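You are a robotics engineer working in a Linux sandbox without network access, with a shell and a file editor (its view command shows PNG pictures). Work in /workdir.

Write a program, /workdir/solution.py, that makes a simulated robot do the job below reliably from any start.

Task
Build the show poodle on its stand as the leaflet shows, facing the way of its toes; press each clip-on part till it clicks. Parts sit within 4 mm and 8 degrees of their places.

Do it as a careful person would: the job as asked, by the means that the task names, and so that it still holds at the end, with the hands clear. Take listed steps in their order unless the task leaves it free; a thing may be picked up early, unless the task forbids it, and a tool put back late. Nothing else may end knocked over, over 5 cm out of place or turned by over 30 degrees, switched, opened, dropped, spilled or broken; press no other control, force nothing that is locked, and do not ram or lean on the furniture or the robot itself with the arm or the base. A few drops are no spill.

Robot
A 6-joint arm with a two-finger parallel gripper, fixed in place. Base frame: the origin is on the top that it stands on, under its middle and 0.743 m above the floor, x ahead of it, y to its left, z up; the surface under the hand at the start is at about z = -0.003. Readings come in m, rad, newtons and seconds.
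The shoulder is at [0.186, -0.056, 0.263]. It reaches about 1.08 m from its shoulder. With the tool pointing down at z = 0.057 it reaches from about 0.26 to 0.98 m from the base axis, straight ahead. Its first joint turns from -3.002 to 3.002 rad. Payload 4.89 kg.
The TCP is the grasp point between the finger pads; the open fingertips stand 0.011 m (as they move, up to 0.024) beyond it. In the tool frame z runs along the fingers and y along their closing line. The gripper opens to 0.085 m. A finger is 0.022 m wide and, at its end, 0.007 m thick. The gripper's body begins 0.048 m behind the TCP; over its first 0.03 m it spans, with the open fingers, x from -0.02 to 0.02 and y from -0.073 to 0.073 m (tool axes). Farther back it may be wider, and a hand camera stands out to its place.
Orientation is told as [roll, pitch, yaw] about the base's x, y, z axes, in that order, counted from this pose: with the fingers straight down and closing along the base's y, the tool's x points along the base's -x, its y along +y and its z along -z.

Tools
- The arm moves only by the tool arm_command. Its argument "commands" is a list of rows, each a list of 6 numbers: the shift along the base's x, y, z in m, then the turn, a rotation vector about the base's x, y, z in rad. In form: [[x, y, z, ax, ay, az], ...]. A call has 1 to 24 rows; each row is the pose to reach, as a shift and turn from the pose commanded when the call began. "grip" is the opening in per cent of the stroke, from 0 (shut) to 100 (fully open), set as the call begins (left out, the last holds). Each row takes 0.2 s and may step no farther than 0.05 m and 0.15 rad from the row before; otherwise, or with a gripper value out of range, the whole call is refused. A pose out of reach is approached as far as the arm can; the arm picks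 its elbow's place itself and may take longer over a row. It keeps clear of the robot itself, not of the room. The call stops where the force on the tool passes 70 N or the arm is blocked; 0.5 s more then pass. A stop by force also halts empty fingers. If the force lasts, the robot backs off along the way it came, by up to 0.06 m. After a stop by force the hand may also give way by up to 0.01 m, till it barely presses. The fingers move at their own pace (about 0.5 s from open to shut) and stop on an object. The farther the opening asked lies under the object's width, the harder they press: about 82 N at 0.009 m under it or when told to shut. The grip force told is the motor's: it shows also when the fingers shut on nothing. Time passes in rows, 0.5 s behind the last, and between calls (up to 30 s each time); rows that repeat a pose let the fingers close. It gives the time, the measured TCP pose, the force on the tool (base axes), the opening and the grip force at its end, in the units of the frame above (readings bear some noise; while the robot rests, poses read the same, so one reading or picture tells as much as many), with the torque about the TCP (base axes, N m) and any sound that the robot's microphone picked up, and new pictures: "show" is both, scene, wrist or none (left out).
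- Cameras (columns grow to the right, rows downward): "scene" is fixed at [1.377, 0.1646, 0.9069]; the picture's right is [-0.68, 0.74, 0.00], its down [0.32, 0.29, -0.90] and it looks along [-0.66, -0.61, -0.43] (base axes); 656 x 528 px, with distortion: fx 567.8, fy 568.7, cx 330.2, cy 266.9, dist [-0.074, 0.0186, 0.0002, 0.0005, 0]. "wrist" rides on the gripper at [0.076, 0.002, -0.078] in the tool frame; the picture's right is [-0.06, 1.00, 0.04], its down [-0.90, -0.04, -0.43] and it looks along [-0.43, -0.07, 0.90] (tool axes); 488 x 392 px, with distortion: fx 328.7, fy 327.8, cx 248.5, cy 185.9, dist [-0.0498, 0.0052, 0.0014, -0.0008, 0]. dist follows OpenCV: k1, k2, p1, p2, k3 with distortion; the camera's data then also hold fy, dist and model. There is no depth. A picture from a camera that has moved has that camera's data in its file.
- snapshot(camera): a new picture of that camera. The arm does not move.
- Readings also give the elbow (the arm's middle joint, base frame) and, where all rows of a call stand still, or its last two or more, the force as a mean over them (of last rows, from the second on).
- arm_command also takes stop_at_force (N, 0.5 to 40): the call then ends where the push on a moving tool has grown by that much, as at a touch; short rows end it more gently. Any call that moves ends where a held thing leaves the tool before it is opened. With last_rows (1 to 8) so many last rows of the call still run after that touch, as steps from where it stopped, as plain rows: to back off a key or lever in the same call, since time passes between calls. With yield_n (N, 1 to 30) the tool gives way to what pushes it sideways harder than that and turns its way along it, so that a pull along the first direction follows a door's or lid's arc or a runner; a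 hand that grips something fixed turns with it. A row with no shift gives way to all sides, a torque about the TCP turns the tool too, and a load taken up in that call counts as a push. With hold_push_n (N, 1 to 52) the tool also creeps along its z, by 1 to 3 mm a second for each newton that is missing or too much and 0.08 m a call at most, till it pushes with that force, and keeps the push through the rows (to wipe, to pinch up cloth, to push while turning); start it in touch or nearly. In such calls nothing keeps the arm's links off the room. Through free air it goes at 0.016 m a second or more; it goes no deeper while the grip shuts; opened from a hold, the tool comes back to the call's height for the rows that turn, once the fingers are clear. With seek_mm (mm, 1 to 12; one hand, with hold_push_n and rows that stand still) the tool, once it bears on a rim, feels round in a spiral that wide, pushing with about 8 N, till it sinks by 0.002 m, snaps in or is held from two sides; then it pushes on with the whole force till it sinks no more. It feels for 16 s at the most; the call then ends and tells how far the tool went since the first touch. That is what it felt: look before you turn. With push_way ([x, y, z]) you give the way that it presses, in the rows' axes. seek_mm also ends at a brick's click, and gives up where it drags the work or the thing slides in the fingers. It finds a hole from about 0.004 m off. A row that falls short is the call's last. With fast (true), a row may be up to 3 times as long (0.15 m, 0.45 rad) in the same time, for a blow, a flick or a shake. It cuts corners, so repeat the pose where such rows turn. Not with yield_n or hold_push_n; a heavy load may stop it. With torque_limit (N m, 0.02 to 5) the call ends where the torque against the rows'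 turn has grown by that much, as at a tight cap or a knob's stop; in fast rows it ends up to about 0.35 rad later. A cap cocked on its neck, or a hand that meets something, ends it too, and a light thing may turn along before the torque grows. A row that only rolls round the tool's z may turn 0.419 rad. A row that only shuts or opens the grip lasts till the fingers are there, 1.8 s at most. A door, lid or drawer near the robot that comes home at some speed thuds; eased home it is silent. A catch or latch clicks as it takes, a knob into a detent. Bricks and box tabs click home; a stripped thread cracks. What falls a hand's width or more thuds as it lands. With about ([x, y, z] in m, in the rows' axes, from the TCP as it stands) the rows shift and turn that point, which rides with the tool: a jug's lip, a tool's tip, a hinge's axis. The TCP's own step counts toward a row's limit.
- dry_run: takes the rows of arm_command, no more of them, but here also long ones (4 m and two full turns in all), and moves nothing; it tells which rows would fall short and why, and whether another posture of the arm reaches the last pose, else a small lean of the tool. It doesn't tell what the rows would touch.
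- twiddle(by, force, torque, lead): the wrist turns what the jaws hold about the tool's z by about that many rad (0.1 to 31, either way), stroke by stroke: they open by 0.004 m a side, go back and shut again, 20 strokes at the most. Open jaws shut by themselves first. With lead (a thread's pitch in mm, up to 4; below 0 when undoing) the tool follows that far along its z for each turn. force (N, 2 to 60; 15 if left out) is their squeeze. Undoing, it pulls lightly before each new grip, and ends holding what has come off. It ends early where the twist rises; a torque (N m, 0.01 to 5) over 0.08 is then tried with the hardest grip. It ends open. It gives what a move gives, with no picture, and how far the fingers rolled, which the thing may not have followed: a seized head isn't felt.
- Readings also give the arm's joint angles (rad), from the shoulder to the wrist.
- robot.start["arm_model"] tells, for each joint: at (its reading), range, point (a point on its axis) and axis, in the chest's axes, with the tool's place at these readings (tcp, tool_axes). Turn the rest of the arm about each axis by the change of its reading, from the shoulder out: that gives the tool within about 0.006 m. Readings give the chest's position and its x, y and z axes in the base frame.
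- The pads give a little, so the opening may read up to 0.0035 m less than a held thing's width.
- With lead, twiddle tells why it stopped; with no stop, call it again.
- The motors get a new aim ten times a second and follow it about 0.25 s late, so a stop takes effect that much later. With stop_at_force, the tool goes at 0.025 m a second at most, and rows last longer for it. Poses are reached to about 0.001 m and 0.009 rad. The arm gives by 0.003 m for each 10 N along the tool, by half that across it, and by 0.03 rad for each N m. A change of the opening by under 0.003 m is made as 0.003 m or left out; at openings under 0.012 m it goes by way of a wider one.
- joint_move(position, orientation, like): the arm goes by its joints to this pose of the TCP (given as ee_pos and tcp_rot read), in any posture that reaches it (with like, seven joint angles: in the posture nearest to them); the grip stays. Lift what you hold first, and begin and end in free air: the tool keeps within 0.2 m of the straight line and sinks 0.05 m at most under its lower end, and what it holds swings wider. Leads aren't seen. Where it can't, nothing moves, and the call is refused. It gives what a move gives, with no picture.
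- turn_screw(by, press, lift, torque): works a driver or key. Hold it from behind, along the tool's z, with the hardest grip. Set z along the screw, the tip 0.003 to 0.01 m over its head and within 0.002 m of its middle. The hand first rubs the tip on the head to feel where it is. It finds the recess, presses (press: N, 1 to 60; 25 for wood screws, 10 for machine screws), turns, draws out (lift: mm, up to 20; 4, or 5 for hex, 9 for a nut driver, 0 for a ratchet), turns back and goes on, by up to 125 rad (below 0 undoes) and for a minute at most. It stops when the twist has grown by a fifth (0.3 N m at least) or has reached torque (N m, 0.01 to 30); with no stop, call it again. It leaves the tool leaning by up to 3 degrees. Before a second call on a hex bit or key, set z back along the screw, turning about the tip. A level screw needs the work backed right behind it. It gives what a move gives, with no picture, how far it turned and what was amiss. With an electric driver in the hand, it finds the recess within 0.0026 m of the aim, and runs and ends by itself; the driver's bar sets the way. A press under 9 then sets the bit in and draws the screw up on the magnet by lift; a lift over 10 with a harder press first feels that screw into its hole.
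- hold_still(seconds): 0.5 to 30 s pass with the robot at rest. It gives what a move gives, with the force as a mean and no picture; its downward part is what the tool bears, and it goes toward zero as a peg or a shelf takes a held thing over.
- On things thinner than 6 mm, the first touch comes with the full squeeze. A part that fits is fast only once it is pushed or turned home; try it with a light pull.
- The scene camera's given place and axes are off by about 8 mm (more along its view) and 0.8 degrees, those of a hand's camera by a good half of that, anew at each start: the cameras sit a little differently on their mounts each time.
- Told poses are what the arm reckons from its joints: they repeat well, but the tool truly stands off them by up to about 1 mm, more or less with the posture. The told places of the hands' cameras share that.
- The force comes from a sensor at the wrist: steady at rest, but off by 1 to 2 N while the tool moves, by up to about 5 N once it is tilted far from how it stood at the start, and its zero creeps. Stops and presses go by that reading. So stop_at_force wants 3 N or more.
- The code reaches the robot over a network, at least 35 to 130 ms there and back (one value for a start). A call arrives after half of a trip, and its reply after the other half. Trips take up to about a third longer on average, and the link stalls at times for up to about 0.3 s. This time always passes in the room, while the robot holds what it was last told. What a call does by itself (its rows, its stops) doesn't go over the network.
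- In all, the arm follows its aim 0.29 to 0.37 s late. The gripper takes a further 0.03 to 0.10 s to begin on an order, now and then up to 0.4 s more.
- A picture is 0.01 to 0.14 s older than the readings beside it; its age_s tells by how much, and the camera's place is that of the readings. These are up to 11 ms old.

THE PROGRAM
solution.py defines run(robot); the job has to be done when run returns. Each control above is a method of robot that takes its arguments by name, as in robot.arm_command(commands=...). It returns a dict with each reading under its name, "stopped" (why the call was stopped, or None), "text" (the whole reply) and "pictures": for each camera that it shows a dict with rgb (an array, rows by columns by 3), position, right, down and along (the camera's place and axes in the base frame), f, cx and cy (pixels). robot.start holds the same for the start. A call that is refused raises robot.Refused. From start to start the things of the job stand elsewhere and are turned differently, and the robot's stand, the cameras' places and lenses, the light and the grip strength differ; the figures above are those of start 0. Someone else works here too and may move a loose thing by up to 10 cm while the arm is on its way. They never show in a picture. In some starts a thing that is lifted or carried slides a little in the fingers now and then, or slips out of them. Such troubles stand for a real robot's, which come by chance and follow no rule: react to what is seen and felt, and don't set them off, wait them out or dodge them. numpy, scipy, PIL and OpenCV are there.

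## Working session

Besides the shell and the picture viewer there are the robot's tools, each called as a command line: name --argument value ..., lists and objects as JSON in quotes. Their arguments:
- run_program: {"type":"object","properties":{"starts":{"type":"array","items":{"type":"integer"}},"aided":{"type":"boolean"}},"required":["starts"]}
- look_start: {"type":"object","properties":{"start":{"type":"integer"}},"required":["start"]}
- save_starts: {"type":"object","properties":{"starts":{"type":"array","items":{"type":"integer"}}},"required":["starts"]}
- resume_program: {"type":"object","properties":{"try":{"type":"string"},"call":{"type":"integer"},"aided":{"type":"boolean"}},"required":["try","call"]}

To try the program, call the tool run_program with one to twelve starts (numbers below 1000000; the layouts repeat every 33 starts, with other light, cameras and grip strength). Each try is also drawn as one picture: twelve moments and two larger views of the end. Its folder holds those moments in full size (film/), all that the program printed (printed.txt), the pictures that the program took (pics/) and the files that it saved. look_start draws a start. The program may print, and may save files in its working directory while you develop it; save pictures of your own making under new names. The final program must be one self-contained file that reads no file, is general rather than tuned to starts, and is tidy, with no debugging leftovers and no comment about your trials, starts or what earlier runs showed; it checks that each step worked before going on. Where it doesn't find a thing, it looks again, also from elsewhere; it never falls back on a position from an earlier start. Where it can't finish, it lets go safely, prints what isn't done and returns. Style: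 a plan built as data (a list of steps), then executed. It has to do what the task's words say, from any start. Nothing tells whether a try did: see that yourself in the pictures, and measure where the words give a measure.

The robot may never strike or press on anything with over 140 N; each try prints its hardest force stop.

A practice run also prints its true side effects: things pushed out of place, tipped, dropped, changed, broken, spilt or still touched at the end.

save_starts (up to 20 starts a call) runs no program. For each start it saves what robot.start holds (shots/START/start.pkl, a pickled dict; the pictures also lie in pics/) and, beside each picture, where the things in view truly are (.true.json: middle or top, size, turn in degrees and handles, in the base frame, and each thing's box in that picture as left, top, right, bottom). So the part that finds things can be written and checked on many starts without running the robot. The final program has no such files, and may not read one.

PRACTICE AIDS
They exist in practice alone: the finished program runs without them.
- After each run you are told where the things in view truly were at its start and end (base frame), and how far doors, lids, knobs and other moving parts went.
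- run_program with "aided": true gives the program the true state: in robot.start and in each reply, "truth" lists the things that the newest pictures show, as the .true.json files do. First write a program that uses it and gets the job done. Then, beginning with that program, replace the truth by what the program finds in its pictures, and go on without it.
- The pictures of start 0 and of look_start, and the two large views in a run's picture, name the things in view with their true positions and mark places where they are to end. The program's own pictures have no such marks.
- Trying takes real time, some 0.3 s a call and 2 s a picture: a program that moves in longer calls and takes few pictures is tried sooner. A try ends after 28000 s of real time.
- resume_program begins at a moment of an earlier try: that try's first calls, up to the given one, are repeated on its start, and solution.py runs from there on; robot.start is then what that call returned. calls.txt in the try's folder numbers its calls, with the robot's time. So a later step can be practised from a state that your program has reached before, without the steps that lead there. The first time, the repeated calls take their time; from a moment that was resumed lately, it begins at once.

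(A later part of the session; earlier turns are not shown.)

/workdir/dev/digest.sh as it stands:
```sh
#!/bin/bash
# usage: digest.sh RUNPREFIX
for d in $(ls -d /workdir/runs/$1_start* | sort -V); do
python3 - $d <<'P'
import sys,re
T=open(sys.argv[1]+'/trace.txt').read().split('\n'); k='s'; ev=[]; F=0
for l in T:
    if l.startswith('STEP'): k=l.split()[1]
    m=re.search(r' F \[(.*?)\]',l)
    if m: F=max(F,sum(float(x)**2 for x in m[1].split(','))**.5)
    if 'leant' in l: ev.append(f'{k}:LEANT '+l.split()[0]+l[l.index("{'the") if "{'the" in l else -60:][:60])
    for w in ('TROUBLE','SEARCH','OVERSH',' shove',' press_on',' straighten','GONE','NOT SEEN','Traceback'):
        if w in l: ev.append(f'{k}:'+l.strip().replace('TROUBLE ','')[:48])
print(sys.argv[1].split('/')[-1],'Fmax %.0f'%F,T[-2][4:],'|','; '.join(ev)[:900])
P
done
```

run_program --starts '[3036,3037,3038,3039,3040,3041,3042,3043,3044,3045,3046,3047]' --aided true

```text
start 3036: the program ran to its end; ended at 1874 s after 1135 calls; force stops 0; side effects: none; picture: runs/057_start3036/film.png
truly, at the start (base frame, m): poodle stand middle [0.265, -0.501, 0.035], turned -64.0 degrees; ankle cuff middle [0.19, -0.93, 0.01], turned -118.0 degrees; ankle cuff middle [0.286, -0.845, 0.018], turned -71.0 degrees; ankle cuff middle [0.185, -0.82, 0.018], turned -35.0 degrees; ankle cuff middle [0.254, -0.68, 0.018], turned -95.0 degrees; poodle body middle [0.334, -0.788, 0.055], turned 163.0 degrees; poodle neck middle [0.395, -0.321, 0.024], turned -88.0 degrees; mane ring middle [0.439, -0.197, 0.015], turned -165.0 degrees; model collar middle [0.288, -0.176, 0.01], turned -2.0 degrees; foreleg middle [0.192, -0.649, 0.016], turned -111.0 degrees; foreleg middle [0.097,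 -0.75, 0.007], turned -18.0 degrees; hind leg middle [0.158, -0.793, 0.018], turned -61.0 degrees; hind leg middle [0.05, -0.856, 0.01], turned -47.0 degrees; poodle head middle [0.342, -0.24, 0.029], turned -20.0 degrees; poodle ear middle [0.171, -0.181, 0.008], turned -29.0 degrees; poodle ear middle [0.322, -0.319, 0.015], turned 55.0 degrees
truly, at the end (base frame, m): poodle stand middle [0.263, -0.497, 0.035], turned -64.0 degrees; ankle cuff middle [0.271, -0.55, 0.04], turned -11.0 degrees; ankle cuff middle [0.301, -0.535, 0.04], turned 65.0 degrees; ankle cuff middle [0.225, -0.459, 0.04], turned -109.0 degrees; ankle cuff middle [0.255, -0.444, 0.04], turned -178.0 degrees; poodle body middle [0.263, -0.498, 0.165], turned -64.0 degrees; mane ring middle [0.287, -0.545, 0.175], turned -111.0 degrees; model collar middle [0.288, -0.545, 0.19], turned 22.0 degrees; foreleg middle [0.301, -0.536, 0.088], turned 3.0 degrees; hind leg middle [0.256, -0.444, 0.088], turned 10.0 degrees; hind leg middle [0.225, -0.459, 0.088], turned 152.0 degrees; poodle head middle [0.293, -0.558, 0.228], turned -64.0 degrees; poodle ear middle [0.317, -0.53, 0.225], turned -176.0 degrees; topknot middle [0.287, -0.545, 0.255], turned 26.0 degrees; poodle tail middle [0.235, -0.44, 0.186], turned -64.0 degrees; tail pompon middle [0.235, -0.44, 0.21], turned -152.0 degrees
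The poodle is built, and every clip-on part has clicked.

start 3037: the program ran to its end; ended at 2249 s after 1232 calls; force stops 0; side effects: none; picture: runs/057_start3037/film.png
truly, at the start (base frame, m): poodle stand middle [0.375, -0.518, 0.032], turned -166.0 degrees; ankle cuff middle [0.272, -0.875, 0.015], turned -123.0 degrees; ankle cuff middle [0.28, -0.821, 0.015], turned -141.0 degrees; ankle cuff middle [0.346, -0.794, 0.015], turned 155.0 degrees; ankle cuff middle [0.363, -0.742, 0.015], turned 115.0 degrees; poodle body middle [0.43, -0.82, 0.056], turned -123.0 degrees; poodle neck middle [0.493, -0.201, 0.022], turned -173.0 degrees; mane ring middle [0.546, -0.202, 0.013], turned 128.0 degrees; model collar middle [0.508, -0.306, 0.007], turned -95.0 degrees; foreleg middle [0.233, -0.679, 0.004], turned 146.0 degrees; foreleg middle [0.31, -0.659, 0.008], turned 126.0 degrees; hind leg middle [0.244, -0.757, 0.015], turned -30.0 degrees; hind leg middle [0.192, -0.716, 0.007], turned 80.0 degrees; poodle head middle [0.416, -0.321, 0.026], turned -141.0 degrees; poodle ear middle [0.25, -0.24, 0.005], turned 28.0 degrees; poodle ear middle [0.313, -0.277, 0.02], turned -165.0 degrees
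truly, at the end (base frame, m): poodle stand middle [0.376, -0.516, 0.032], turned -165.0 degrees; ankle cuff middle [0.321, -0.513, 0.038], turned -59.0 degrees; ankle cuff middle [0.422, -0.487, 0.038], turned -87.0 degrees; ankle cuff middle [0.33, -0.546, 0.038], turned 142.0 degrees; ankle cuff middle [0.43, -0.519, 0.038], turned 113.0 degrees; poodle body middle [0.374, -0.517, 0.164], turned -164.0 degrees; mane ring middle [0.323, -0.532, 0.174], turned 140.0 degrees; model collar middle [0.323, -0.531, 0.19], turned -136.0 degrees; foreleg middle [0.321, -0.513, 0.086], turned 62.0 degrees; hind leg middle [0.43, -0.52, 0.086], turned 30.0 degrees; hind leg middle [0.421, -0.487, 0.086], turned -88.0 degrees; poodle head middle [0.308, -0.535, 0.228], turned -163.0 degrees; poodle ear middle [0.313, -0.498, 0.224], turned -25.0 degrees; poodle ear middle [0.333, -0.564, 0.225], turned 149.0 degrees; topknot middle [0.323, -0.531, 0.255], turned 66.0 degrees; poodle tail middle [0.438, -0.499, 0.186], turned -22.0 degrees
The poodle is built, and every clip-on part has clicked.

start 3038: the program ran to its end; ended at 1998 s after 1119 calls; force stops 0; side effects: none; picture: runs/057_start3038/film.png
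truly, at the start (base frame, m): poodle stand middle [0.591, -0.361, 0.034], turned -40.0 degrees; ankle cuff middle [0.668, -0.553, 0.015], turned -168.0 degrees; ankle cuff middle [0.689, -0.599, 0.015], turned -48.0 degrees; ankle cuff middle [0.638, -0.597, 0.015], turned 175.0 degrees; ankle cuff middle [0.721, -0.47, 0.015], turned 95.0 degrees; poodle body middle [0.822, -0.661, 0.057], turned -43.0 degrees; poodle neck middle [0.421, -0.149, 0.022], turned 54.0 degrees; mane ring middle [0.515, 0.015, 0.011], turned 0.0 degrees; model collar middle [0.616, -0.026, 0.006], turned -66.0 degrees; foreleg middle [0.557, -0.582, 0.01], turned -135.0 degrees; foreleg middle [0.489, -0.655, 0.002], turned 132.0 degrees; hind leg middle [0.543, -0.732, 0.01], turned -121.0 degrees; hind leg middle [0.556, -0.634, 0.014], turned 29.0 degrees; poodle head middle [0.504, -0.12, 0.027], turned -157.0 degrees; poodle ear middle [0.266, -0.141, 0.004], turned 155.0 degrees; poodle ear middle [0.455, -0.049, 0.02], turned -17.0 degrees
truly, at the end (base frame, m): poodle stand middle [0.591, -0.361, 0.034], turned -40.0 degrees; ankle cuff middle [0.559, -0.309, 0.04], turned 155.0 degrees; ankle cuff middle [0.647, -0.383, 0.04], turned 3.0 degrees; ankle cuff middle [0.535, -0.337, 0.04], turned 176.0 degrees; ankle cuff middle [0.622, -0.413, 0.04], turned 45.0 degrees; poodle body middle [0.592, -0.361, 0.18], turned -41.0 degrees; mane ring middle [0.636, -0.399, 0.191], turned -113.0 degrees; model collar middle [0.635, -0.399, 0.209], turned -79.0 degrees; foreleg middle [0.622, -0.413, 0.094], turned 89.0 degrees; foreleg middle [0.647, -0.384, 0.094], turned 57.0 degrees; hind leg middle [0.534, -0.338, 0.094], turned 94.0 degrees; hind leg middle [0.559, -0.309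, 0.094], turned 67.0 degrees; poodle head middle [0.649, -0.411, 0.251], turned -41.0 degrees; poodle ear middle [0.612, -0.428, 0.248], turned 125.0 degrees; poodle ear middle [0.661, -0.371, 0.248], turned 16.0 degrees; topknot middle [0.636, -0.4, 0.281], turned 12.0 degrees
The poodle is built, and every clip-on part has clicked.

start 3039: the program ran to its end; ended at 2071 s after 1251 calls; force stops 0; side effects: none; picture: runs/057_start3039/film.png
truly, at the start (base frame, m): poodle stand middle [0.473, -0.457, 0.037], turned 102.0 degrees; ankle cuff middle [0.626, -0.78, 0.018], turned -14.0 degrees; ankle cuff middle [0.62, -0.831, 0.018], turned 124.0 degrees; ankle cuff middle [0.562, -0.813, 0.018], turned -30.0 degrees; ankle cuff middle [0.551, -0.628, 0.018], turned 92.0 degrees; poodle body middle [0.711, -0.623, 0.059], turned 156.0 degrees; poodle neck middle [0.426, -0.187, 0.025], turned -138.0 degrees; mane ring middle [0.381, -0.087, 0.015], turned 7.0 degrees; model collar middle [0.446, -0.268, 0.009], turned 176.0 degrees; foreleg middle [0.458, -0.836, 0.011], turned -108.0 degrees; foreleg middle [0.488, -0.736, 0.014], turned 88.0 degrees; hind leg middle [0.412, -0.788, 0.009], turned -102.0 degrees; hind leg middle [0.412, -0.58, 0.009], turned 83.0 degrees; poodle head middle [0.516, -0.163, 0.03], turned 160.0 degrees; poodle ear middle [0.301, -0.112, 0.007], turned 113.0 degrees; poodle ear middle [0.399, -0.153, 0.016], turned 67.0 degrees
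truly, at the end (base frame, m): poodle stand middle [0.472, -0.454, 0.037], turned 102.0 degrees; ankle cuff middle [0.443, -0.402, 0.043], turned 124.0 degrees; ankle cuff middle [0.478, -0.395, 0.043], turned 40.0 degrees; ankle cuff middle [0.502, -0.505, 0.043], turned 11.0 degrees; ankle cuff middle [0.466, -0.513, 0.043], turned -33.0 degrees; poodle body middle [0.472, -0.453, 0.18], turned 101.0 degrees; poodle neck middle [0.461, -0.396, 0.202], turned -130.0 degrees; mane ring middle [0.461, -0.395, 0.191], turned 17.0 degrees; model collar middle [0.461, -0.394, 0.208], turned -178.0 degrees; foreleg middle [0.479, -0.395, 0.096], turned 21.0 degrees; foreleg middle [0.442, -0.403, 0.096], turned 14.0 degrees; hind leg middle [0.502, -0.505, 0.096], turned 3.0 degrees; hind leg middle [0.466, -0.513, 0.096], turned -19.0 degrees; poodle head middle [0.457, -0.379, 0.25], turned 102.0 degrees; poodle ear middle [0.497, -0.388, 0.246], turned -138.0 degrees; poodle ear middle [0.424, -0.403, 0.246], turned 27.0 degrees
The poodle is built, and every clip-on part has clicked.

start 3040: the program ran to its end; ended at 2115 s after 1186 calls; force stops 0; side effects: none; picture: runs/057_start3040/film.png
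truly, at the start (base frame, m): poodle stand middle [0.498, -0.367, 0.036], turned 94.0 degrees; ankle cuff middle [0.706, -0.741, 0.009], turned 121.0 degrees; ankle cuff middle [0.607, -0.548, 0.017], turned 5.0 degrees; ankle cuff middle [0.581, -0.596, 0.017], turned -86.0 degrees; ankle cuff middle [0.473, -0.109, 0.017], turned -63.0 degrees; poodle body middle [0.737, -0.634, 0.058], turned 10.0 degrees; poodle neck middle [0.398, -0.109, 0.024], turned -109.0 degrees; mane ring middle [0.408, -0.027, 0.014], turned 152.0 degrees; model collar middle [0.537, -0.01, 0.009], turned -40.0 degrees; foreleg middle [0.56, -0.66, 0.013], turned 128.0 degrees; foreleg middle [0.371, -0.654, 0.005], turned 117.0 degrees; hind leg middle [0.372, -0.746, 0.009], turned -31.0 degrees; hind leg middle [0.534, -0.73, 0.017], turned 8.0 degrees; poodle head middle [0.561, -0.101, 0.029], turned -31.0 degrees; poodle ear middle [0.339, -0.06, 0.007], turned -98.0 degrees; poodle ear middle [0.471, -0.21, 0.015], turned 17.0 degrees
truly, at the end (base frame, m): poodle stand middle [0.498, -0.366, 0.036], turned 94.0 degrees; ankle cuff middle [0.512, -0.309, 0.042], turned 20.0 degrees; ankle cuff middle [0.52, -0.42, 0.042], turned -80.0 degrees; ankle cuff middle [0.475, -0.312, 0.042], turned -113.0 degrees; ankle cuff middle [0.483, -0.423, 0.042], turned 164.0 degrees; poodle body middle [0.498, -0.364, 0.177], turned 94.0 degrees; mane ring middle [0.494, -0.306, 0.187], turned -175.0 degrees; model collar middle [0.493, -0.307, 0.204], turned -65.0 degrees; foreleg middle [0.512, -0.31, 0.093], turned 36.0 degrees; foreleg middle [0.476, -0.312, 0.093], turned -83.0 degrees; hind leg middle [0.484, -0.423, 0.093], turned -31.0 degrees; hind leg middle [0.52, -0.42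, 0.093], turned 65.0 degrees; poodle head middle [0.493, -0.291, 0.244], turned 93.0 degrees; poodle ear middle [0.458, -0.309, 0.241], turned 168.0 degrees; poodle ear middle [0.53, -0.306, 0.241], turned -133.0 degrees; topknot middle [0.494, -0.307, 0.273], turned 71.0 degrees
The poodle is built, and every clip-on part has clicked.

start 3041: the program ran to its end; ended at 2197 s after 1280 calls; force stops 0; side effects: none; picture: runs/057_start3041/film.png
truly, at the start (base frame, m): poodle stand middle [0.413, -0.343, 0.034], turned 8.0 degrees; ankle cuff middle [0.489, -0.756, 0.015], turned -112.0 degrees; ankle cuff middle [0.648, -0.746, 0.015], turned 122.0 degrees; ankle cuff middle [0.503, -0.617, 0.015], turned -162.0 degrees; ankle cuff middle [0.465, -0.586, 0.015], turned 78.0 degrees; poodle body middle [0.635, -0.636, 0.057], turned 32.0 degrees; poodle neck middle [0.426, -0.018, 0.022], turned -47.0 degrees; mane ring middle [0.565, -0.131, 0.008], turned 14.0 degrees; model collar middle [0.545, -0.012, -0.002], turned 27.0 degrees; foreleg middle [0.426, -0.476, 0.003], turned -101.0 degrees; foreleg middle [0.349, -0.747, 0.003], turned -117.0 degrees; hind leg middle [0.355, -0.677, 0.012], turned -179.0 degrees; hind leg middle [0.349, -0.909, 0.007], turned -82.0 degrees; poodle head middle [0.38, -0.165, 0.027], turned -130.0 degrees; poodle ear middle [0.288, -0.235, 0.02], turned 124.0 degrees; poodle ear middle [0.314, -0.153, 0.02], turned -115.0 degrees
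truly, at the end (base frame, m): poodle stand middle [0.412, -0.343, 0.034], turned 7.0 degrees; ankle cuff middle [0.467, -0.317, 0.04], turned -70.0 degrees; ankle cuff middle [0.471, -0.354, 0.04], turned -39.0 degrees; ankle cuff middle [0.359, -0.368, 0.04], turned 160.0 degrees; ankle cuff middle [0.354, -0.332, 0.04], turned 99.0 degrees; poodle body middle [0.414, -0.342, 0.178], turned 7.0 degrees; poodle neck middle [0.471, -0.335, 0.199], turned -138.0 degrees; mane ring middle [0.471, -0.334, 0.189], turned 14.0 degrees; model collar middle [0.472, -0.336, 0.206], turned -4.0 degrees; foreleg middle [0.466, -0.317, 0.093], turned -28.0 degrees; foreleg middle [0.471, -0.354, 0.093], turned 131.0 degrees; hind leg middle [0.359, -0.368, 0.093], turned -90.0 degrees; hind leg middle [0.354, -0.332, 0.093], turned -157.0 degrees; poodle head middle [0.488, -0.333, 0.248], turned 8.0 degrees; poodle ear middle [0.477, -0.372, 0.244], turned -160.0 degrees; poodle ear middle [0.467, -0.298, 0.245], turned -2.0 degrees
The poodle is built, and every clip-on part has clicked.

start 3042: the program ran to its end; ended at 2086 s after 1171 calls; force stops 0; side effects: none; picture: runs/057_start3042/film.png
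truly, at the start (base frame, m): poodle stand middle [0.521, -0.393, 0.031], turned -78.0 degrees; ankle cuff middle [0.623, -0.743, 0.013], turned -34.0 degrees; ankle cuff middle [0.584, -0.66, 0.013], turned -152.0 degrees; ankle cuff middle [0.421, -0.081, 0.013], turned 12.0 degrees; ankle cuff middle [0.672, -0.779, 0.006], turned 14.0 degrees; poodle body middle [0.664, -0.624, 0.055], turned 83.0 degrees; poodle neck middle [0.583, -0.093, 0.02], turned 34.0 degrees; mane ring middle [0.562, -0.003, 0.01], turned -145.0 degrees; model collar middle [0.614, -0.031, 0.005], turned 36.0 degrees; foreleg middle [0.475, -0.603, 0.009], turned 14.0 degrees; foreleg middle [0.441, -0.693, 0.002], turned 138.0 degrees; hind leg middle [0.524, -0.673, 0.013], turned -23.0 degrees; hind leg middle [0.515, -0.579, 0.017], turned 24.0 degrees; poodle head middle [0.501, -0.119, 0.024], turned -4.0 degrees; poodle ear middle [0.318, -0.126, 0.003], turned 18.0 degrees; poodle ear middle [0.434, -0.19, 0.01], turned -18.0 degrees
truly, at the end (base frame, m): poodle stand middle [0.521, -0.393, 0.031], turned -78.0 degrees; ankle cuff middle [0.55, -0.442, 0.036], turned -37.0 degrees; ankle cuff middle [0.493, -0.346, 0.036], turned 174.0 degrees; ankle cuff middle [0.527, -0.338, 0.036], turned 24.0 degrees; ankle cuff middle [0.515, -0.449, 0.036], turned -78.0 degrees; poodle body middle [0.521, -0.395, 0.165], turned -78.0 degrees; mane ring middle [0.533, -0.449, 0.175], turned -147.0 degrees; model collar middle [0.533, -0.448, 0.191], turned 18.0 degrees; foreleg middle [0.55, -0.441, 0.086], turned 105.0 degrees; foreleg middle [0.516, -0.449, 0.086], turned 140.0 degrees; hind leg middle [0.493, -0.345, 0.086], turned 84.0 degrees; hind leg middle [0.527, -0.338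, 0.086], turned 16.0 degrees; poodle head middle [0.536, -0.463, 0.23], turned -78.0 degrees; poodle ear middle [0.566, -0.44, 0.227], turned 125.0 degrees; poodle ear middle [0.499, -0.455, 0.226], turned -61.0 degrees; topknot middle [0.532, -0.448, 0.258], turned 100.0 degrees
The poodle is built, and every clip-on part has clicked.

start 3043: the program ran to its end; ended at 2088 s after 1246 calls; force stops 0; side effects: none; picture: runs/057_start3043/film.png
truly, at the start (base frame, m): poodle stand middle [0.5, -0.442, 0.036], turned -154.0 degrees; ankle cuff middle [0.512, -0.843, 0.017], turned 150.0 degrees; ankle cuff middle [0.358, -0.206, 0.017], turned -57.0 degrees; ankle cuff middle [0.527, -0.719, 0.017], turned -21.0 degrees; ankle cuff middle [0.526, -0.654, 0.017], turned 38.0 degrees; poodle body middle [0.634, -0.7, 0.062], turned -68.0 degrees; poodle neck middle [0.637, -0.13, 0.016], turned 179.0 degrees; mane ring middle [0.557, -0.128, 0.014], turned -60.0 degrees; model collar middle [0.602, -0.238, 0.008], turned -132.0 degrees; foreleg middle [0.456, -0.7, 0.013], turned -57.0 degrees; foreleg middle [0.43, -0.736, 0.013], turned -56.0 degrees; hind leg middle [0.296, -0.802, 0.008], turned -123.0 degrees; hind leg middle [0.297, -0.877, 0.008], turned 149.0 degrees; poodle head middle [0.502, -0.29, 0.029], turned -147.0 degrees; poodle ear middle [0.23, -0.193, 0.006], turned -125.0 degrees; poodle ear middle [0.378, -0.285, 0.022], turned 170.0 degrees
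truly, at the end (base frame, m): poodle stand middle [0.5, -0.442, 0.036], turned -154.0 degrees; ankle cuff middle [0.441, -0.45, 0.042], turned 159.0 degrees; ankle cuff middle [0.559, -0.433, 0.042], turned -121.0 degrees; ankle cuff middle [0.457, -0.483, 0.042], turned -25.0 degrees; ankle cuff middle [0.543, -0.4, 0.042], turned 99.0 degrees; poodle body middle [0.498, -0.442, 0.18], turned -154.0 degrees; poodle neck middle [0.446, -0.468, 0.201], turned 99.0 degrees; mane ring middle [0.447, -0.467, 0.191], turned -84.0 degrees; model collar middle [0.446, -0.467, 0.208], turned -147.0 degrees; foreleg middle [0.457, -0.484, 0.095], turned -102.0 degrees; foreleg middle [0.441, -0.45, 0.095], turned -55.0 degrees; hind leg middle [0.559, -0.433, 0.095], turned -1.0 degrees; hind leg middle [0.543, -0.4, 0.095], turned 149.0 degrees; poodle head middle [0.432, -0.476, 0.25], turned -152.0 degrees; poodle ear middle [0.429, -0.435, 0.246], turned -157.0 degrees; poodle ear middle [0.464, -0.501, 0.246], turned -90.0 degrees
The poodle is built, and every clip-on part has clicked.

start 3044: the program ran to its end; ended at 1939 s after 1135 calls; force stops 0; side effects: none; picture: runs/057_start3044/film.png
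truly, at the start (base frame, m): poodle stand middle [0.362, -0.494, 0.028], turned 155.0 degrees; ankle cuff middle [0.275, -0.876, 0.011], turned -147.0 degrees; ankle cuff middle [0.302, -0.825, 0.011], turned 8.0 degrees; ankle cuff middle [0.327, -0.755, 0.011], turned -127.0 degrees; ankle cuff middle [0.369, -0.724, 0.011], turned 41.0 degrees; poodle body middle [0.425, -0.862, 0.049], turned 160.0 degrees; poodle neck middle [0.572, -0.376, 0.01], turned 163.0 degrees; mane ring middle [0.543, -0.22, 0.009], turned -69.0 degrees; model collar middle [0.502, -0.369, 0.003], turned -93.0 degrees; foreleg middle [0.248, -0.747, 0.008], turned 5.0 degrees; foreleg middle [0.211, -0.844, 0.008], turned -108.0 degrees; hind leg middle [0.186, -0.666, 0.004], turned 1.0 degrees; hind leg middle [0.154, -0.806, 0.008], turned 153.0 degrees; poodle head middle [0.445, -0.313, 0.022], turned 71.0 degrees; poodle ear middle [0.267, -0.281, 0.002], turned 150.0 degrees; poodle ear middle [0.323, -0.324, 0.009], turned -25.0 degrees
truly, at the end (base frame, m): poodle stand middle [0.361, -0.49, 0.028], turned 154.0 degrees; ankle cuff middle [0.322, -0.453, 0.034], turned -121.0 degrees; ankle cuff middle [0.307, -0.483, 0.034], turned 12.0 degrees; ankle cuff middle [0.414, -0.498, 0.034], turned -89.0 degrees; ankle cuff middle [0.399, -0.528, 0.034], turned 2.0 degrees; poodle body middle [0.359, -0.489, 0.158], turned 154.0 degrees; mane ring middle [0.312, -0.467, 0.168], turned -152.0 degrees; model collar middle [0.313, -0.467, 0.183], turned -136.0 degrees; foreleg middle [0.307, -0.483, 0.082], turned 76.0 degrees; foreleg middle [0.322, -0.453, 0.082], turned -19.0 degrees; hind leg middle [0.399, -0.528, 0.082], turned -64.0 degrees; hind leg middle [0.414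, -0.498, 0.082], turned -61.0 degrees; poodle head middle [0.299, -0.459, 0.221], turned 152.0 degrees; poodle ear middle [0.296, -0.496, 0.218], turned 50.0 degrees; poodle ear middle [0.327, -0.436, 0.218], turned -43.0 degrees; topknot middle [0.312, -0.466, 0.247], turned 39.0 degrees
The poodle is built, and every clip-on part has clicked.

start 3045: the program ran to its end; ended at 1760 s after 1050 calls; force stops 0; side effects: none; picture: runs/057_start3045/film.png
truly, at the start (base frame, m): poodle stand middle [0.557, -0.297, 0.037], turned 106.0 degrees; ankle cuff middle [0.648, -0.622, 0.019], turned 166.0 degrees; ankle cuff middle [0.504, 0.004, 0.019], turned -169.0 degrees; ankle cuff middle [0.703, -0.447, 0.019], turned 8.0 degrees; ankle cuff middle [0.595, -0.458, 0.019], turned 120.0 degrees; poodle body middle [0.758, -0.628, 0.059], turned 130.0 degrees; poodle neck middle [0.54, -0.117, 0.026], turned -77.0 degrees; mane ring middle [0.404, 0.064, 0.016], turned 131.0 degrees; model collar middle [0.694, -0.063, 0.002], turned -108.0 degrees; foreleg middle [0.492, -0.662, 0.007], turned 46.0 degrees; foreleg middle [0.534, -0.494, 0.016], turned -32.0 degrees; hind leg middle [0.58, -0.641, 0.018], turned 1.0 degrees; hind leg middle [0.517, -0.552, 0.015], turned -171.0 degrees; poodle head middle [0.596, -0.019, 0.03], turned -24.0 degrees; poodle ear middle [0.642, -0.089, 0.024], turned 49.0 degrees; poodle ear middle [0.48, -0.064, 0.016], turned -55.0 degrees
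truly, at the end (base frame, m): poodle stand middle [0.554, -0.295, 0.037], turned 107.0 degrees; ankle cuff middle [0.556, -0.237, 0.043], turned 134.0 degrees; ankle cuff middle [0.553, -0.353, 0.043], turned -136.0 degrees; ankle cuff middle [0.521, -0.247, 0.043], turned 31.0 degrees; ankle cuff middle [0.588, -0.343, 0.043], turned -163.0 degrees; poodle body middle [0.554, -0.293, 0.178], turned 106.0 degrees; poodle neck middle [0.538, -0.239, 0.199], turned -120.0 degrees; mane ring middle [0.538, -0.239, 0.188], turned -113.0 degrees; model collar middle [0.538, -0.238, 0.205], turned -145.0 degrees; foreleg middle [0.521, -0.247, 0.095], turned 94.0 degrees; foreleg middle [0.556, -0.237, 0.095], turned 93.0 degrees; hind leg middle [0.588, -0.343, 0.095], turned 90.0 degrees; hind leg middle [0.553, -0.354, 0.095], turned 94.0 degrees; poodle head middle [0.533, -0.223, 0.246], turned 106.0 degrees; poodle ear middle [0.503, -0.249, 0.243], turned 33.0 degrees; poodle ear middle [0.573, -0.229, 0.242], turned 163.0 degrees
The poodle is built, and every clip-on part has clicked.

start 3046: the program ran to its end; ended at 1938 s after 1091 calls; force stops 0; side effects: none; picture: runs/057_start3046/film.png
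truly, at the start (base frame, m): poodle stand middle [0.442, -0.434, 0.033], turned 179.0 degrees; ankle cuff middle [0.475, -0.892, 0.014], turned -118.0 degrees; ankle cuff middle [0.452, -0.788, 0.014], turned -168.0 degrees; ankle cuff middle [0.436, -0.69, 0.014], turned -39.0 degrees; ankle cuff middle [0.521, -0.887, 0.014], turned 119.0 degrees; poodle body middle [0.566, -0.815, 0.059], turned -78.0 degrees; poodle neck middle [0.629, -0.275, 0.013], turned -157.0 degrees; mane ring middle [0.527, -0.139, 0.011], turned 51.0 degrees; model collar middle [0.63, -0.197, -0.003], turned -29.0 degrees; foreleg middle [0.242, -0.761, 0.002], turned -100.0 degrees; foreleg middle [0.377, -0.716, 0.012], turned -27.0 degrees; hind leg middle [0.32, -0.878, 0.006], turned -152.0 degrees; hind leg middle [0.391, -0.868, 0.014], turned -99.0 degrees; poodle head middle [0.462, -0.212, 0.026], turned 64.0 degrees; poodle ear middle [0.388, -0.299, 0.012], turned 5.0 degrees; poodle ear middle [0.42, -0.151, 0.011], turned 67.0 degrees
truly, at the end (base frame, m): poodle stand middle [0.441, -0.433, 0.033], turned 179.0 degrees; ankle cuff middle [0.384, -0.451, 0.039], turned 0.0 degrees; ankle cuff middle [0.499, -0.416, 0.039], turned 101.0 degrees; ankle cuff middle [0.498, -0.453, 0.039], turned -24.0 degrees; ankle cuff middle [0.385, -0.414, 0.039], turned 50.0 degrees; poodle body middle [0.44, -0.433, 0.178], turned 179.0 degrees; mane ring middle [0.382, -0.434, 0.189], turned -35.0 degrees; model collar middle [0.381, -0.433, 0.206], turned -97.0 degrees; foreleg middle [0.384, -0.451, 0.093], turned 60.0 degrees; foreleg middle [0.385, -0.414, 0.093], turned 88.0 degrees; hind leg middle [0.498, -0.453, 0.093], turned -101.0 degrees; hind leg middle [0.499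, -0.416, 0.093], turned -23.0 degrees; poodle head middle [0.365, -0.432, 0.248], turned 179.0 degrees; poodle ear middle [0.382, -0.395, 0.244], turned -38.0 degrees; poodle ear middle [0.381, -0.47, 0.245], turned 149.0 degrees; topknot middle [0.381, -0.432, 0.278], turned 58.0 degrees
The poodle is built, and every clip-on part has clicked.

start 3047: the program ran to its end; ended at 2246 s after 1273 calls; force stops 0; side effects: none; picture: runs/057_start3047/film.png
truly, at the start (base frame, m): poodle stand middle [0.341, -0.499, 0.035], turned 85.0 degrees; ankle cuff middle [0.38, -0.757, 0.017], turned -149.0 degrees; ankle cuff middle [0.301, -0.204, 0.017], turned -122.0 degrees; ankle cuff middle [0.272, -0.909, 0.011], turned -176.0 degrees; ankle cuff middle [0.347, -0.721, 0.017], turned -79.0 degrees; poodle body middle [0.383, -0.876, 0.057], turned -110.0 degrees; poodle neck middle [0.35, -0.195, 0.024], turned 86.0 degrees; mane ring middle [0.462, -0.145, 0.014], turned -66.0 degrees; model collar middle [0.545, -0.27, 0.001], turned -102.0 degrees; foreleg middle [0.233, -0.685, 0.013], turned 140.0 degrees; foreleg middle [0.148, -0.813, 0.005], turned 5.0 degrees; hind leg middle [0.187, -0.716, 0.009], turned 33.0 degrees; hind leg middle [0.266, -0.618, 0.009], turned 90.0 degrees; poodle head middle [0.376, -0.263, 0.029], turned -12.0 degrees; poodle ear middle [0.296, -0.381, 0.007], turned -98.0 degrees; poodle ear middle [0.285, -0.271, 0.022], turned -152.0 degrees
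truly, at the end (base frame, m): poodle stand middle [0.341, -0.499, 0.035], turned 85.0 degrees; ankle cuff middle [0.328, -0.443, 0.041], turned 101.0 degrees; ankle cuff middle [0.318, -0.552, 0.041], turned -102.0 degrees; ankle cuff middle [0.363, -0.446, 0.041], turned 87.0 degrees; ankle cuff middle [0.353, -0.555, 0.041], turned -47.0 degrees; poodle body middle [0.341, -0.498, 0.174], turned 84.0 degrees; poodle neck middle [0.346, -0.442, 0.195], turned 118.0 degrees; mane ring middle [0.346, -0.443, 0.185], turned -73.0 degrees; model collar middle [0.346, -0.443, 0.201], turned -159.0 degrees; foreleg middle [0.364, -0.446, 0.092], turned 26.0 degrees; foreleg middle [0.328, -0.443, 0.092], turned -19.0 degrees; hind leg middle [0.318, -0.552, 0.092], turned 31.0 degrees; hind leg middle [0.354, -0.555, 0.092], turned -164.0 degrees; poodle head middle [0.347, -0.425, 0.241], turned 89.0 degrees; poodle ear middle [0.382, -0.442, 0.238], turned -25.0 degrees; poodle ear middle [0.311, -0.441, 0.238], turned 102.0 degrees
The poodle is built, and every clip-on part has clicked.
```

```bash
cd /workdir && cat dev/build.sh && diff -r src /tmp/src_057 && dev/digest.sh 057 | head -150
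```

```text
#!/bin/bash
# usage: build.sh final | build.sh [LAST] [RUN STEP]
cd /workdir
if [ "$1" = final ]; then cat src/*.py > solution.py; exit; fi
R=None; [ -n "$2" ] && R="('$2',$3)" && python3 -c "import pickle;print('resume call',pickle.load(open('runs/$2/state$3.pkl','rb'))['n'])"
(cat src/*.py; echo; echo "LAST=${1:-18}; RESUME=$R"; echo 'HOOKS=r"""'; cat dev/hooks.py $EXTRA; echo '"""'; cat dev/debug.py) > solution.py
python3 -c "import solution"
057_start3036 Fmax 30 call 1135 t 1874 cpu 436 | 
057_start3037 Fmax 49 call 1232 t 2249 cpu 555 | 6:the foreleg slipped out of the fingers; 6:SEARCH foreleg [ 323.4 -671.4   70.6] 1; 12:the head slipped out of the fingers; 12:SEARCH head [ 415.9 -320.9  203.1] 1; 16:it slid in the fingers
057_start3038 Fmax 43 call 1119 t 1998 cpu 462 | 12:measure head [ 501.7 -119.3   28.5] moved [0. 0.; 12:SEARCH head [ 501.7 -119.3   28.5] 1; 14:the fingers did not get hold of it; 14:shove; 14:shove; 14:SEARCH leaflet [-31.1   0.8  -0.1] [ 0.   0.  -2; 14:there is no way to take it
057_start3039 Fmax 38 call 1251 t 2071 cpu 488 | 7:it slid in the fingers
057_start3040 Fmax 29 call 1186 t 2115 cpu 455 | 5:the hind leg slipped out of the fingers; 5:SEARCH hind leg [ 660.5 -398.4   36.6] 1; 6:the foreleg slipped out of the fingers; 6:SEARCH foreleg [ 674.7 -403.6  128.5] 1; 8:it slid in the fingers
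057_start3041 Fmax 28 call 1280 t 2197 cpu 495 | s:SEARCH hind leg [ 451.6 -387.1   -7.4] 15; 0:measure ankle cuff [ 465.  -585.8   16.3] moved ; 0:SEARCH ankle cuff [ 465.  -585.8   16.3] 1; 5:it slid in the fingers; 6:it slid in the fingers; 8:the body slipped out of the fingers; 8:SEARCH body [ 465.8 -421.6  223.8] 1
057_start3042 Fmax 40 call 1171 t 2086 cpu 474 | 
057_start3043 Fmax 37 call 1246 t 2088 cpu 508 | 12:the head slipped out of the fingers; 12:SEARCH head [ 496.5 -348.6  282.7] 1; 17:the pompom slipped out of the fingers; 17:SEARCH pompom [ 606.7 -760.2  266.6] 1
057_start3044 Fmax 53 call 1135 t 1939 cpu 450 | 9:it has moved; 9:measure neck [ 573.  -375.7   10.8] moved [0. 0.; 9:SEARCH neck [ 573.  -375.7   10.8] 1
057_start3045 Fmax 38 call 1050 t 1760 cpu 394 | 
057_start3046 Fmax 47 call 1091 t 1938 cpu 464 | 4:it slid in the fingers
057_start3047 Fmax 44 call 1273 t 2246 cpu 539 | s:OVERSHADOWED ear; s:it slid in the fingers; 4:it slid in the fingers; 4:the hind leg slipped out of the fingers; 4:SEARCH hind leg [ 265.3 -615.9  101.7] 1; 5:it slid in the fingers; 17:press_on; 18:straighten_head; 18:straighten_head
```

```bash
cd /workdir && dev/build.sh final && wc -l solution.py && python3 -m pyflakes solution.py; grep -n "trace\|pickle\|open(\|debug\|DEBUG" solution.py | head -20
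```

```text
2278 solution.py
python3.13: No module named pyflakes
```

```bash
cd /workdir && cat > /tmp/unused.py <<'E'
import ast,re,collections
s=open('solution.py').read(); t=ast.parse(s)
words=collections.Counter()
for n in ast.walk(t):
    if isinstance(n,ast.Name) and isinstance(n.ctx,ast.Load): words[n.id]+=1
    if isinstance(n,ast.Attribute) and isinstance(n.ctx,ast.Load): words[n.attr]+=1
    if isinstance(n,ast.Constant) and isinstance(n.value,str) and n.value.isidentifier(): words[n.value]+=1
for n in ast.walk(t):
    if isinstance(n,(ast.FunctionDef,ast.ClassDef)) and not words[n.name] and not n.name.startswith('__'): print('unused def',n.name,n.lineno)
    if isinstance(n,(ast.Import,ast.ImportFrom)):
        for a in n.names:
            nm=(a.asname or a.name).split('.')[0]
            if not words[nm]: print('unused import',nm)
    if isinstance(n,ast.Attribute) and isinstance(n.ctx,ast.Store) and not words[n.attr]: print('unused attr',n.attr,n.lineno)
for n in t.body:
    if isinstance(n,ast.Assign):
        for x in ast.walk(n):
            if isinstance(x,ast.Name) and isinstance(x.ctx,ast.Store) and not words[x.id]: print('unused global',x.id,x.lineno)
for f in ast.walk(t):
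    if isinstance(f,ast.FunctionDef):
        loads={x.id for x in ast.walk(f) if isinstance(x,ast.Name) and isinstance(x.ctx,ast.Load)}
        st={x.id for x in ast.walk(f) if isinstance(x,ast.Name) and isinstance(x.ctx,ast.Store)}|{a.arg for a in f.args.args}
        for v in st-loads:
            if v not in('_','self'): print('unused local',f.name,v,f.lineno)
print(max(len(l) for l in s.splitlines()))
E
python3 /tmp/unused.py; grep -n "#" solution.py | head -120
```

```text
unused def run 2266
131
36:# ---------------------------------------------------------------------------------- geometry
101:# ------------------------------------------------------------------------------------ shapes
161:        self.bead = self.soft and not reversible  # its outline hardly tells where its bore is
162:        self.rights_itself = bool(tumbles) or 180 in leans  # when it is let go leaning
312:# ------------------------------------------------------------------------- pictures, outlines
541:# --------------------------------------------------------------------------- finding things
648:        # Parts may cut the felt into patches; the stand's plate is of a less cold colour.
812:    remote = np.clip(3 * room.outside(ground) - 0.1, 0, 0.25) if room.mats else 0  # the bench may have ended there
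872:# ----------------------------------------------------------------------------------- the arm
878:    GIRTH = 0.153  # the wrist stays this far from the shoulder and its column
1151:    GIVE = np.array([0.15, 0.15, 0.38]) * MM  # for each newton
1152:    BERTH = 0.02  # kept from everything on the way
1276:        round_links = obstacles.to_links(links)  # a lack of it counts double, as the links feel nothing
1319:        up = self.ascent(start, heights, free, (self.BERTH, 0.01, 0.003, 0.001, -0.002))  # there has to be a way out
1387:# ------------------------------------------------------------------------------------ looking
1392:    HEIGHT = 0.36  # the TCP stays above this till the things on the bench are known
1595:        # One picture hardly tells the range, so a change of it counts only along with a shift that shows.
1652:# ----------------------------------------------------------------------------------- building
1654:# A step puts a part on `seat` (mm, in the frame of the part `carrier`). It meets its pin `entry` mm
1655:# above the seat, and is clear of everything `clear` mm above it.
1674:# stages: how often the part must be put down before it can be fitted; swivel: how the shutting fingers move it;
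1675:# ready: the tool's pose before it closes in.
1677:FIT_SLANT, STAND_SLANT = np.radians([33, 78])  # at most, between the fingers and a part's axis, to fit it or stand it up
1679:MAX_SLIP = 4.5 * MM  # a part that has slid farther in the fingers is put down and taken anew
2008:        if grasp.width < 0.0155 and abs(thing.axis[2]) < 0.3:  # so thin a part wants the tips right down on the ground
2245:            if step.kind in (NECK, COLLAR):  # these lie hidden under the head
```

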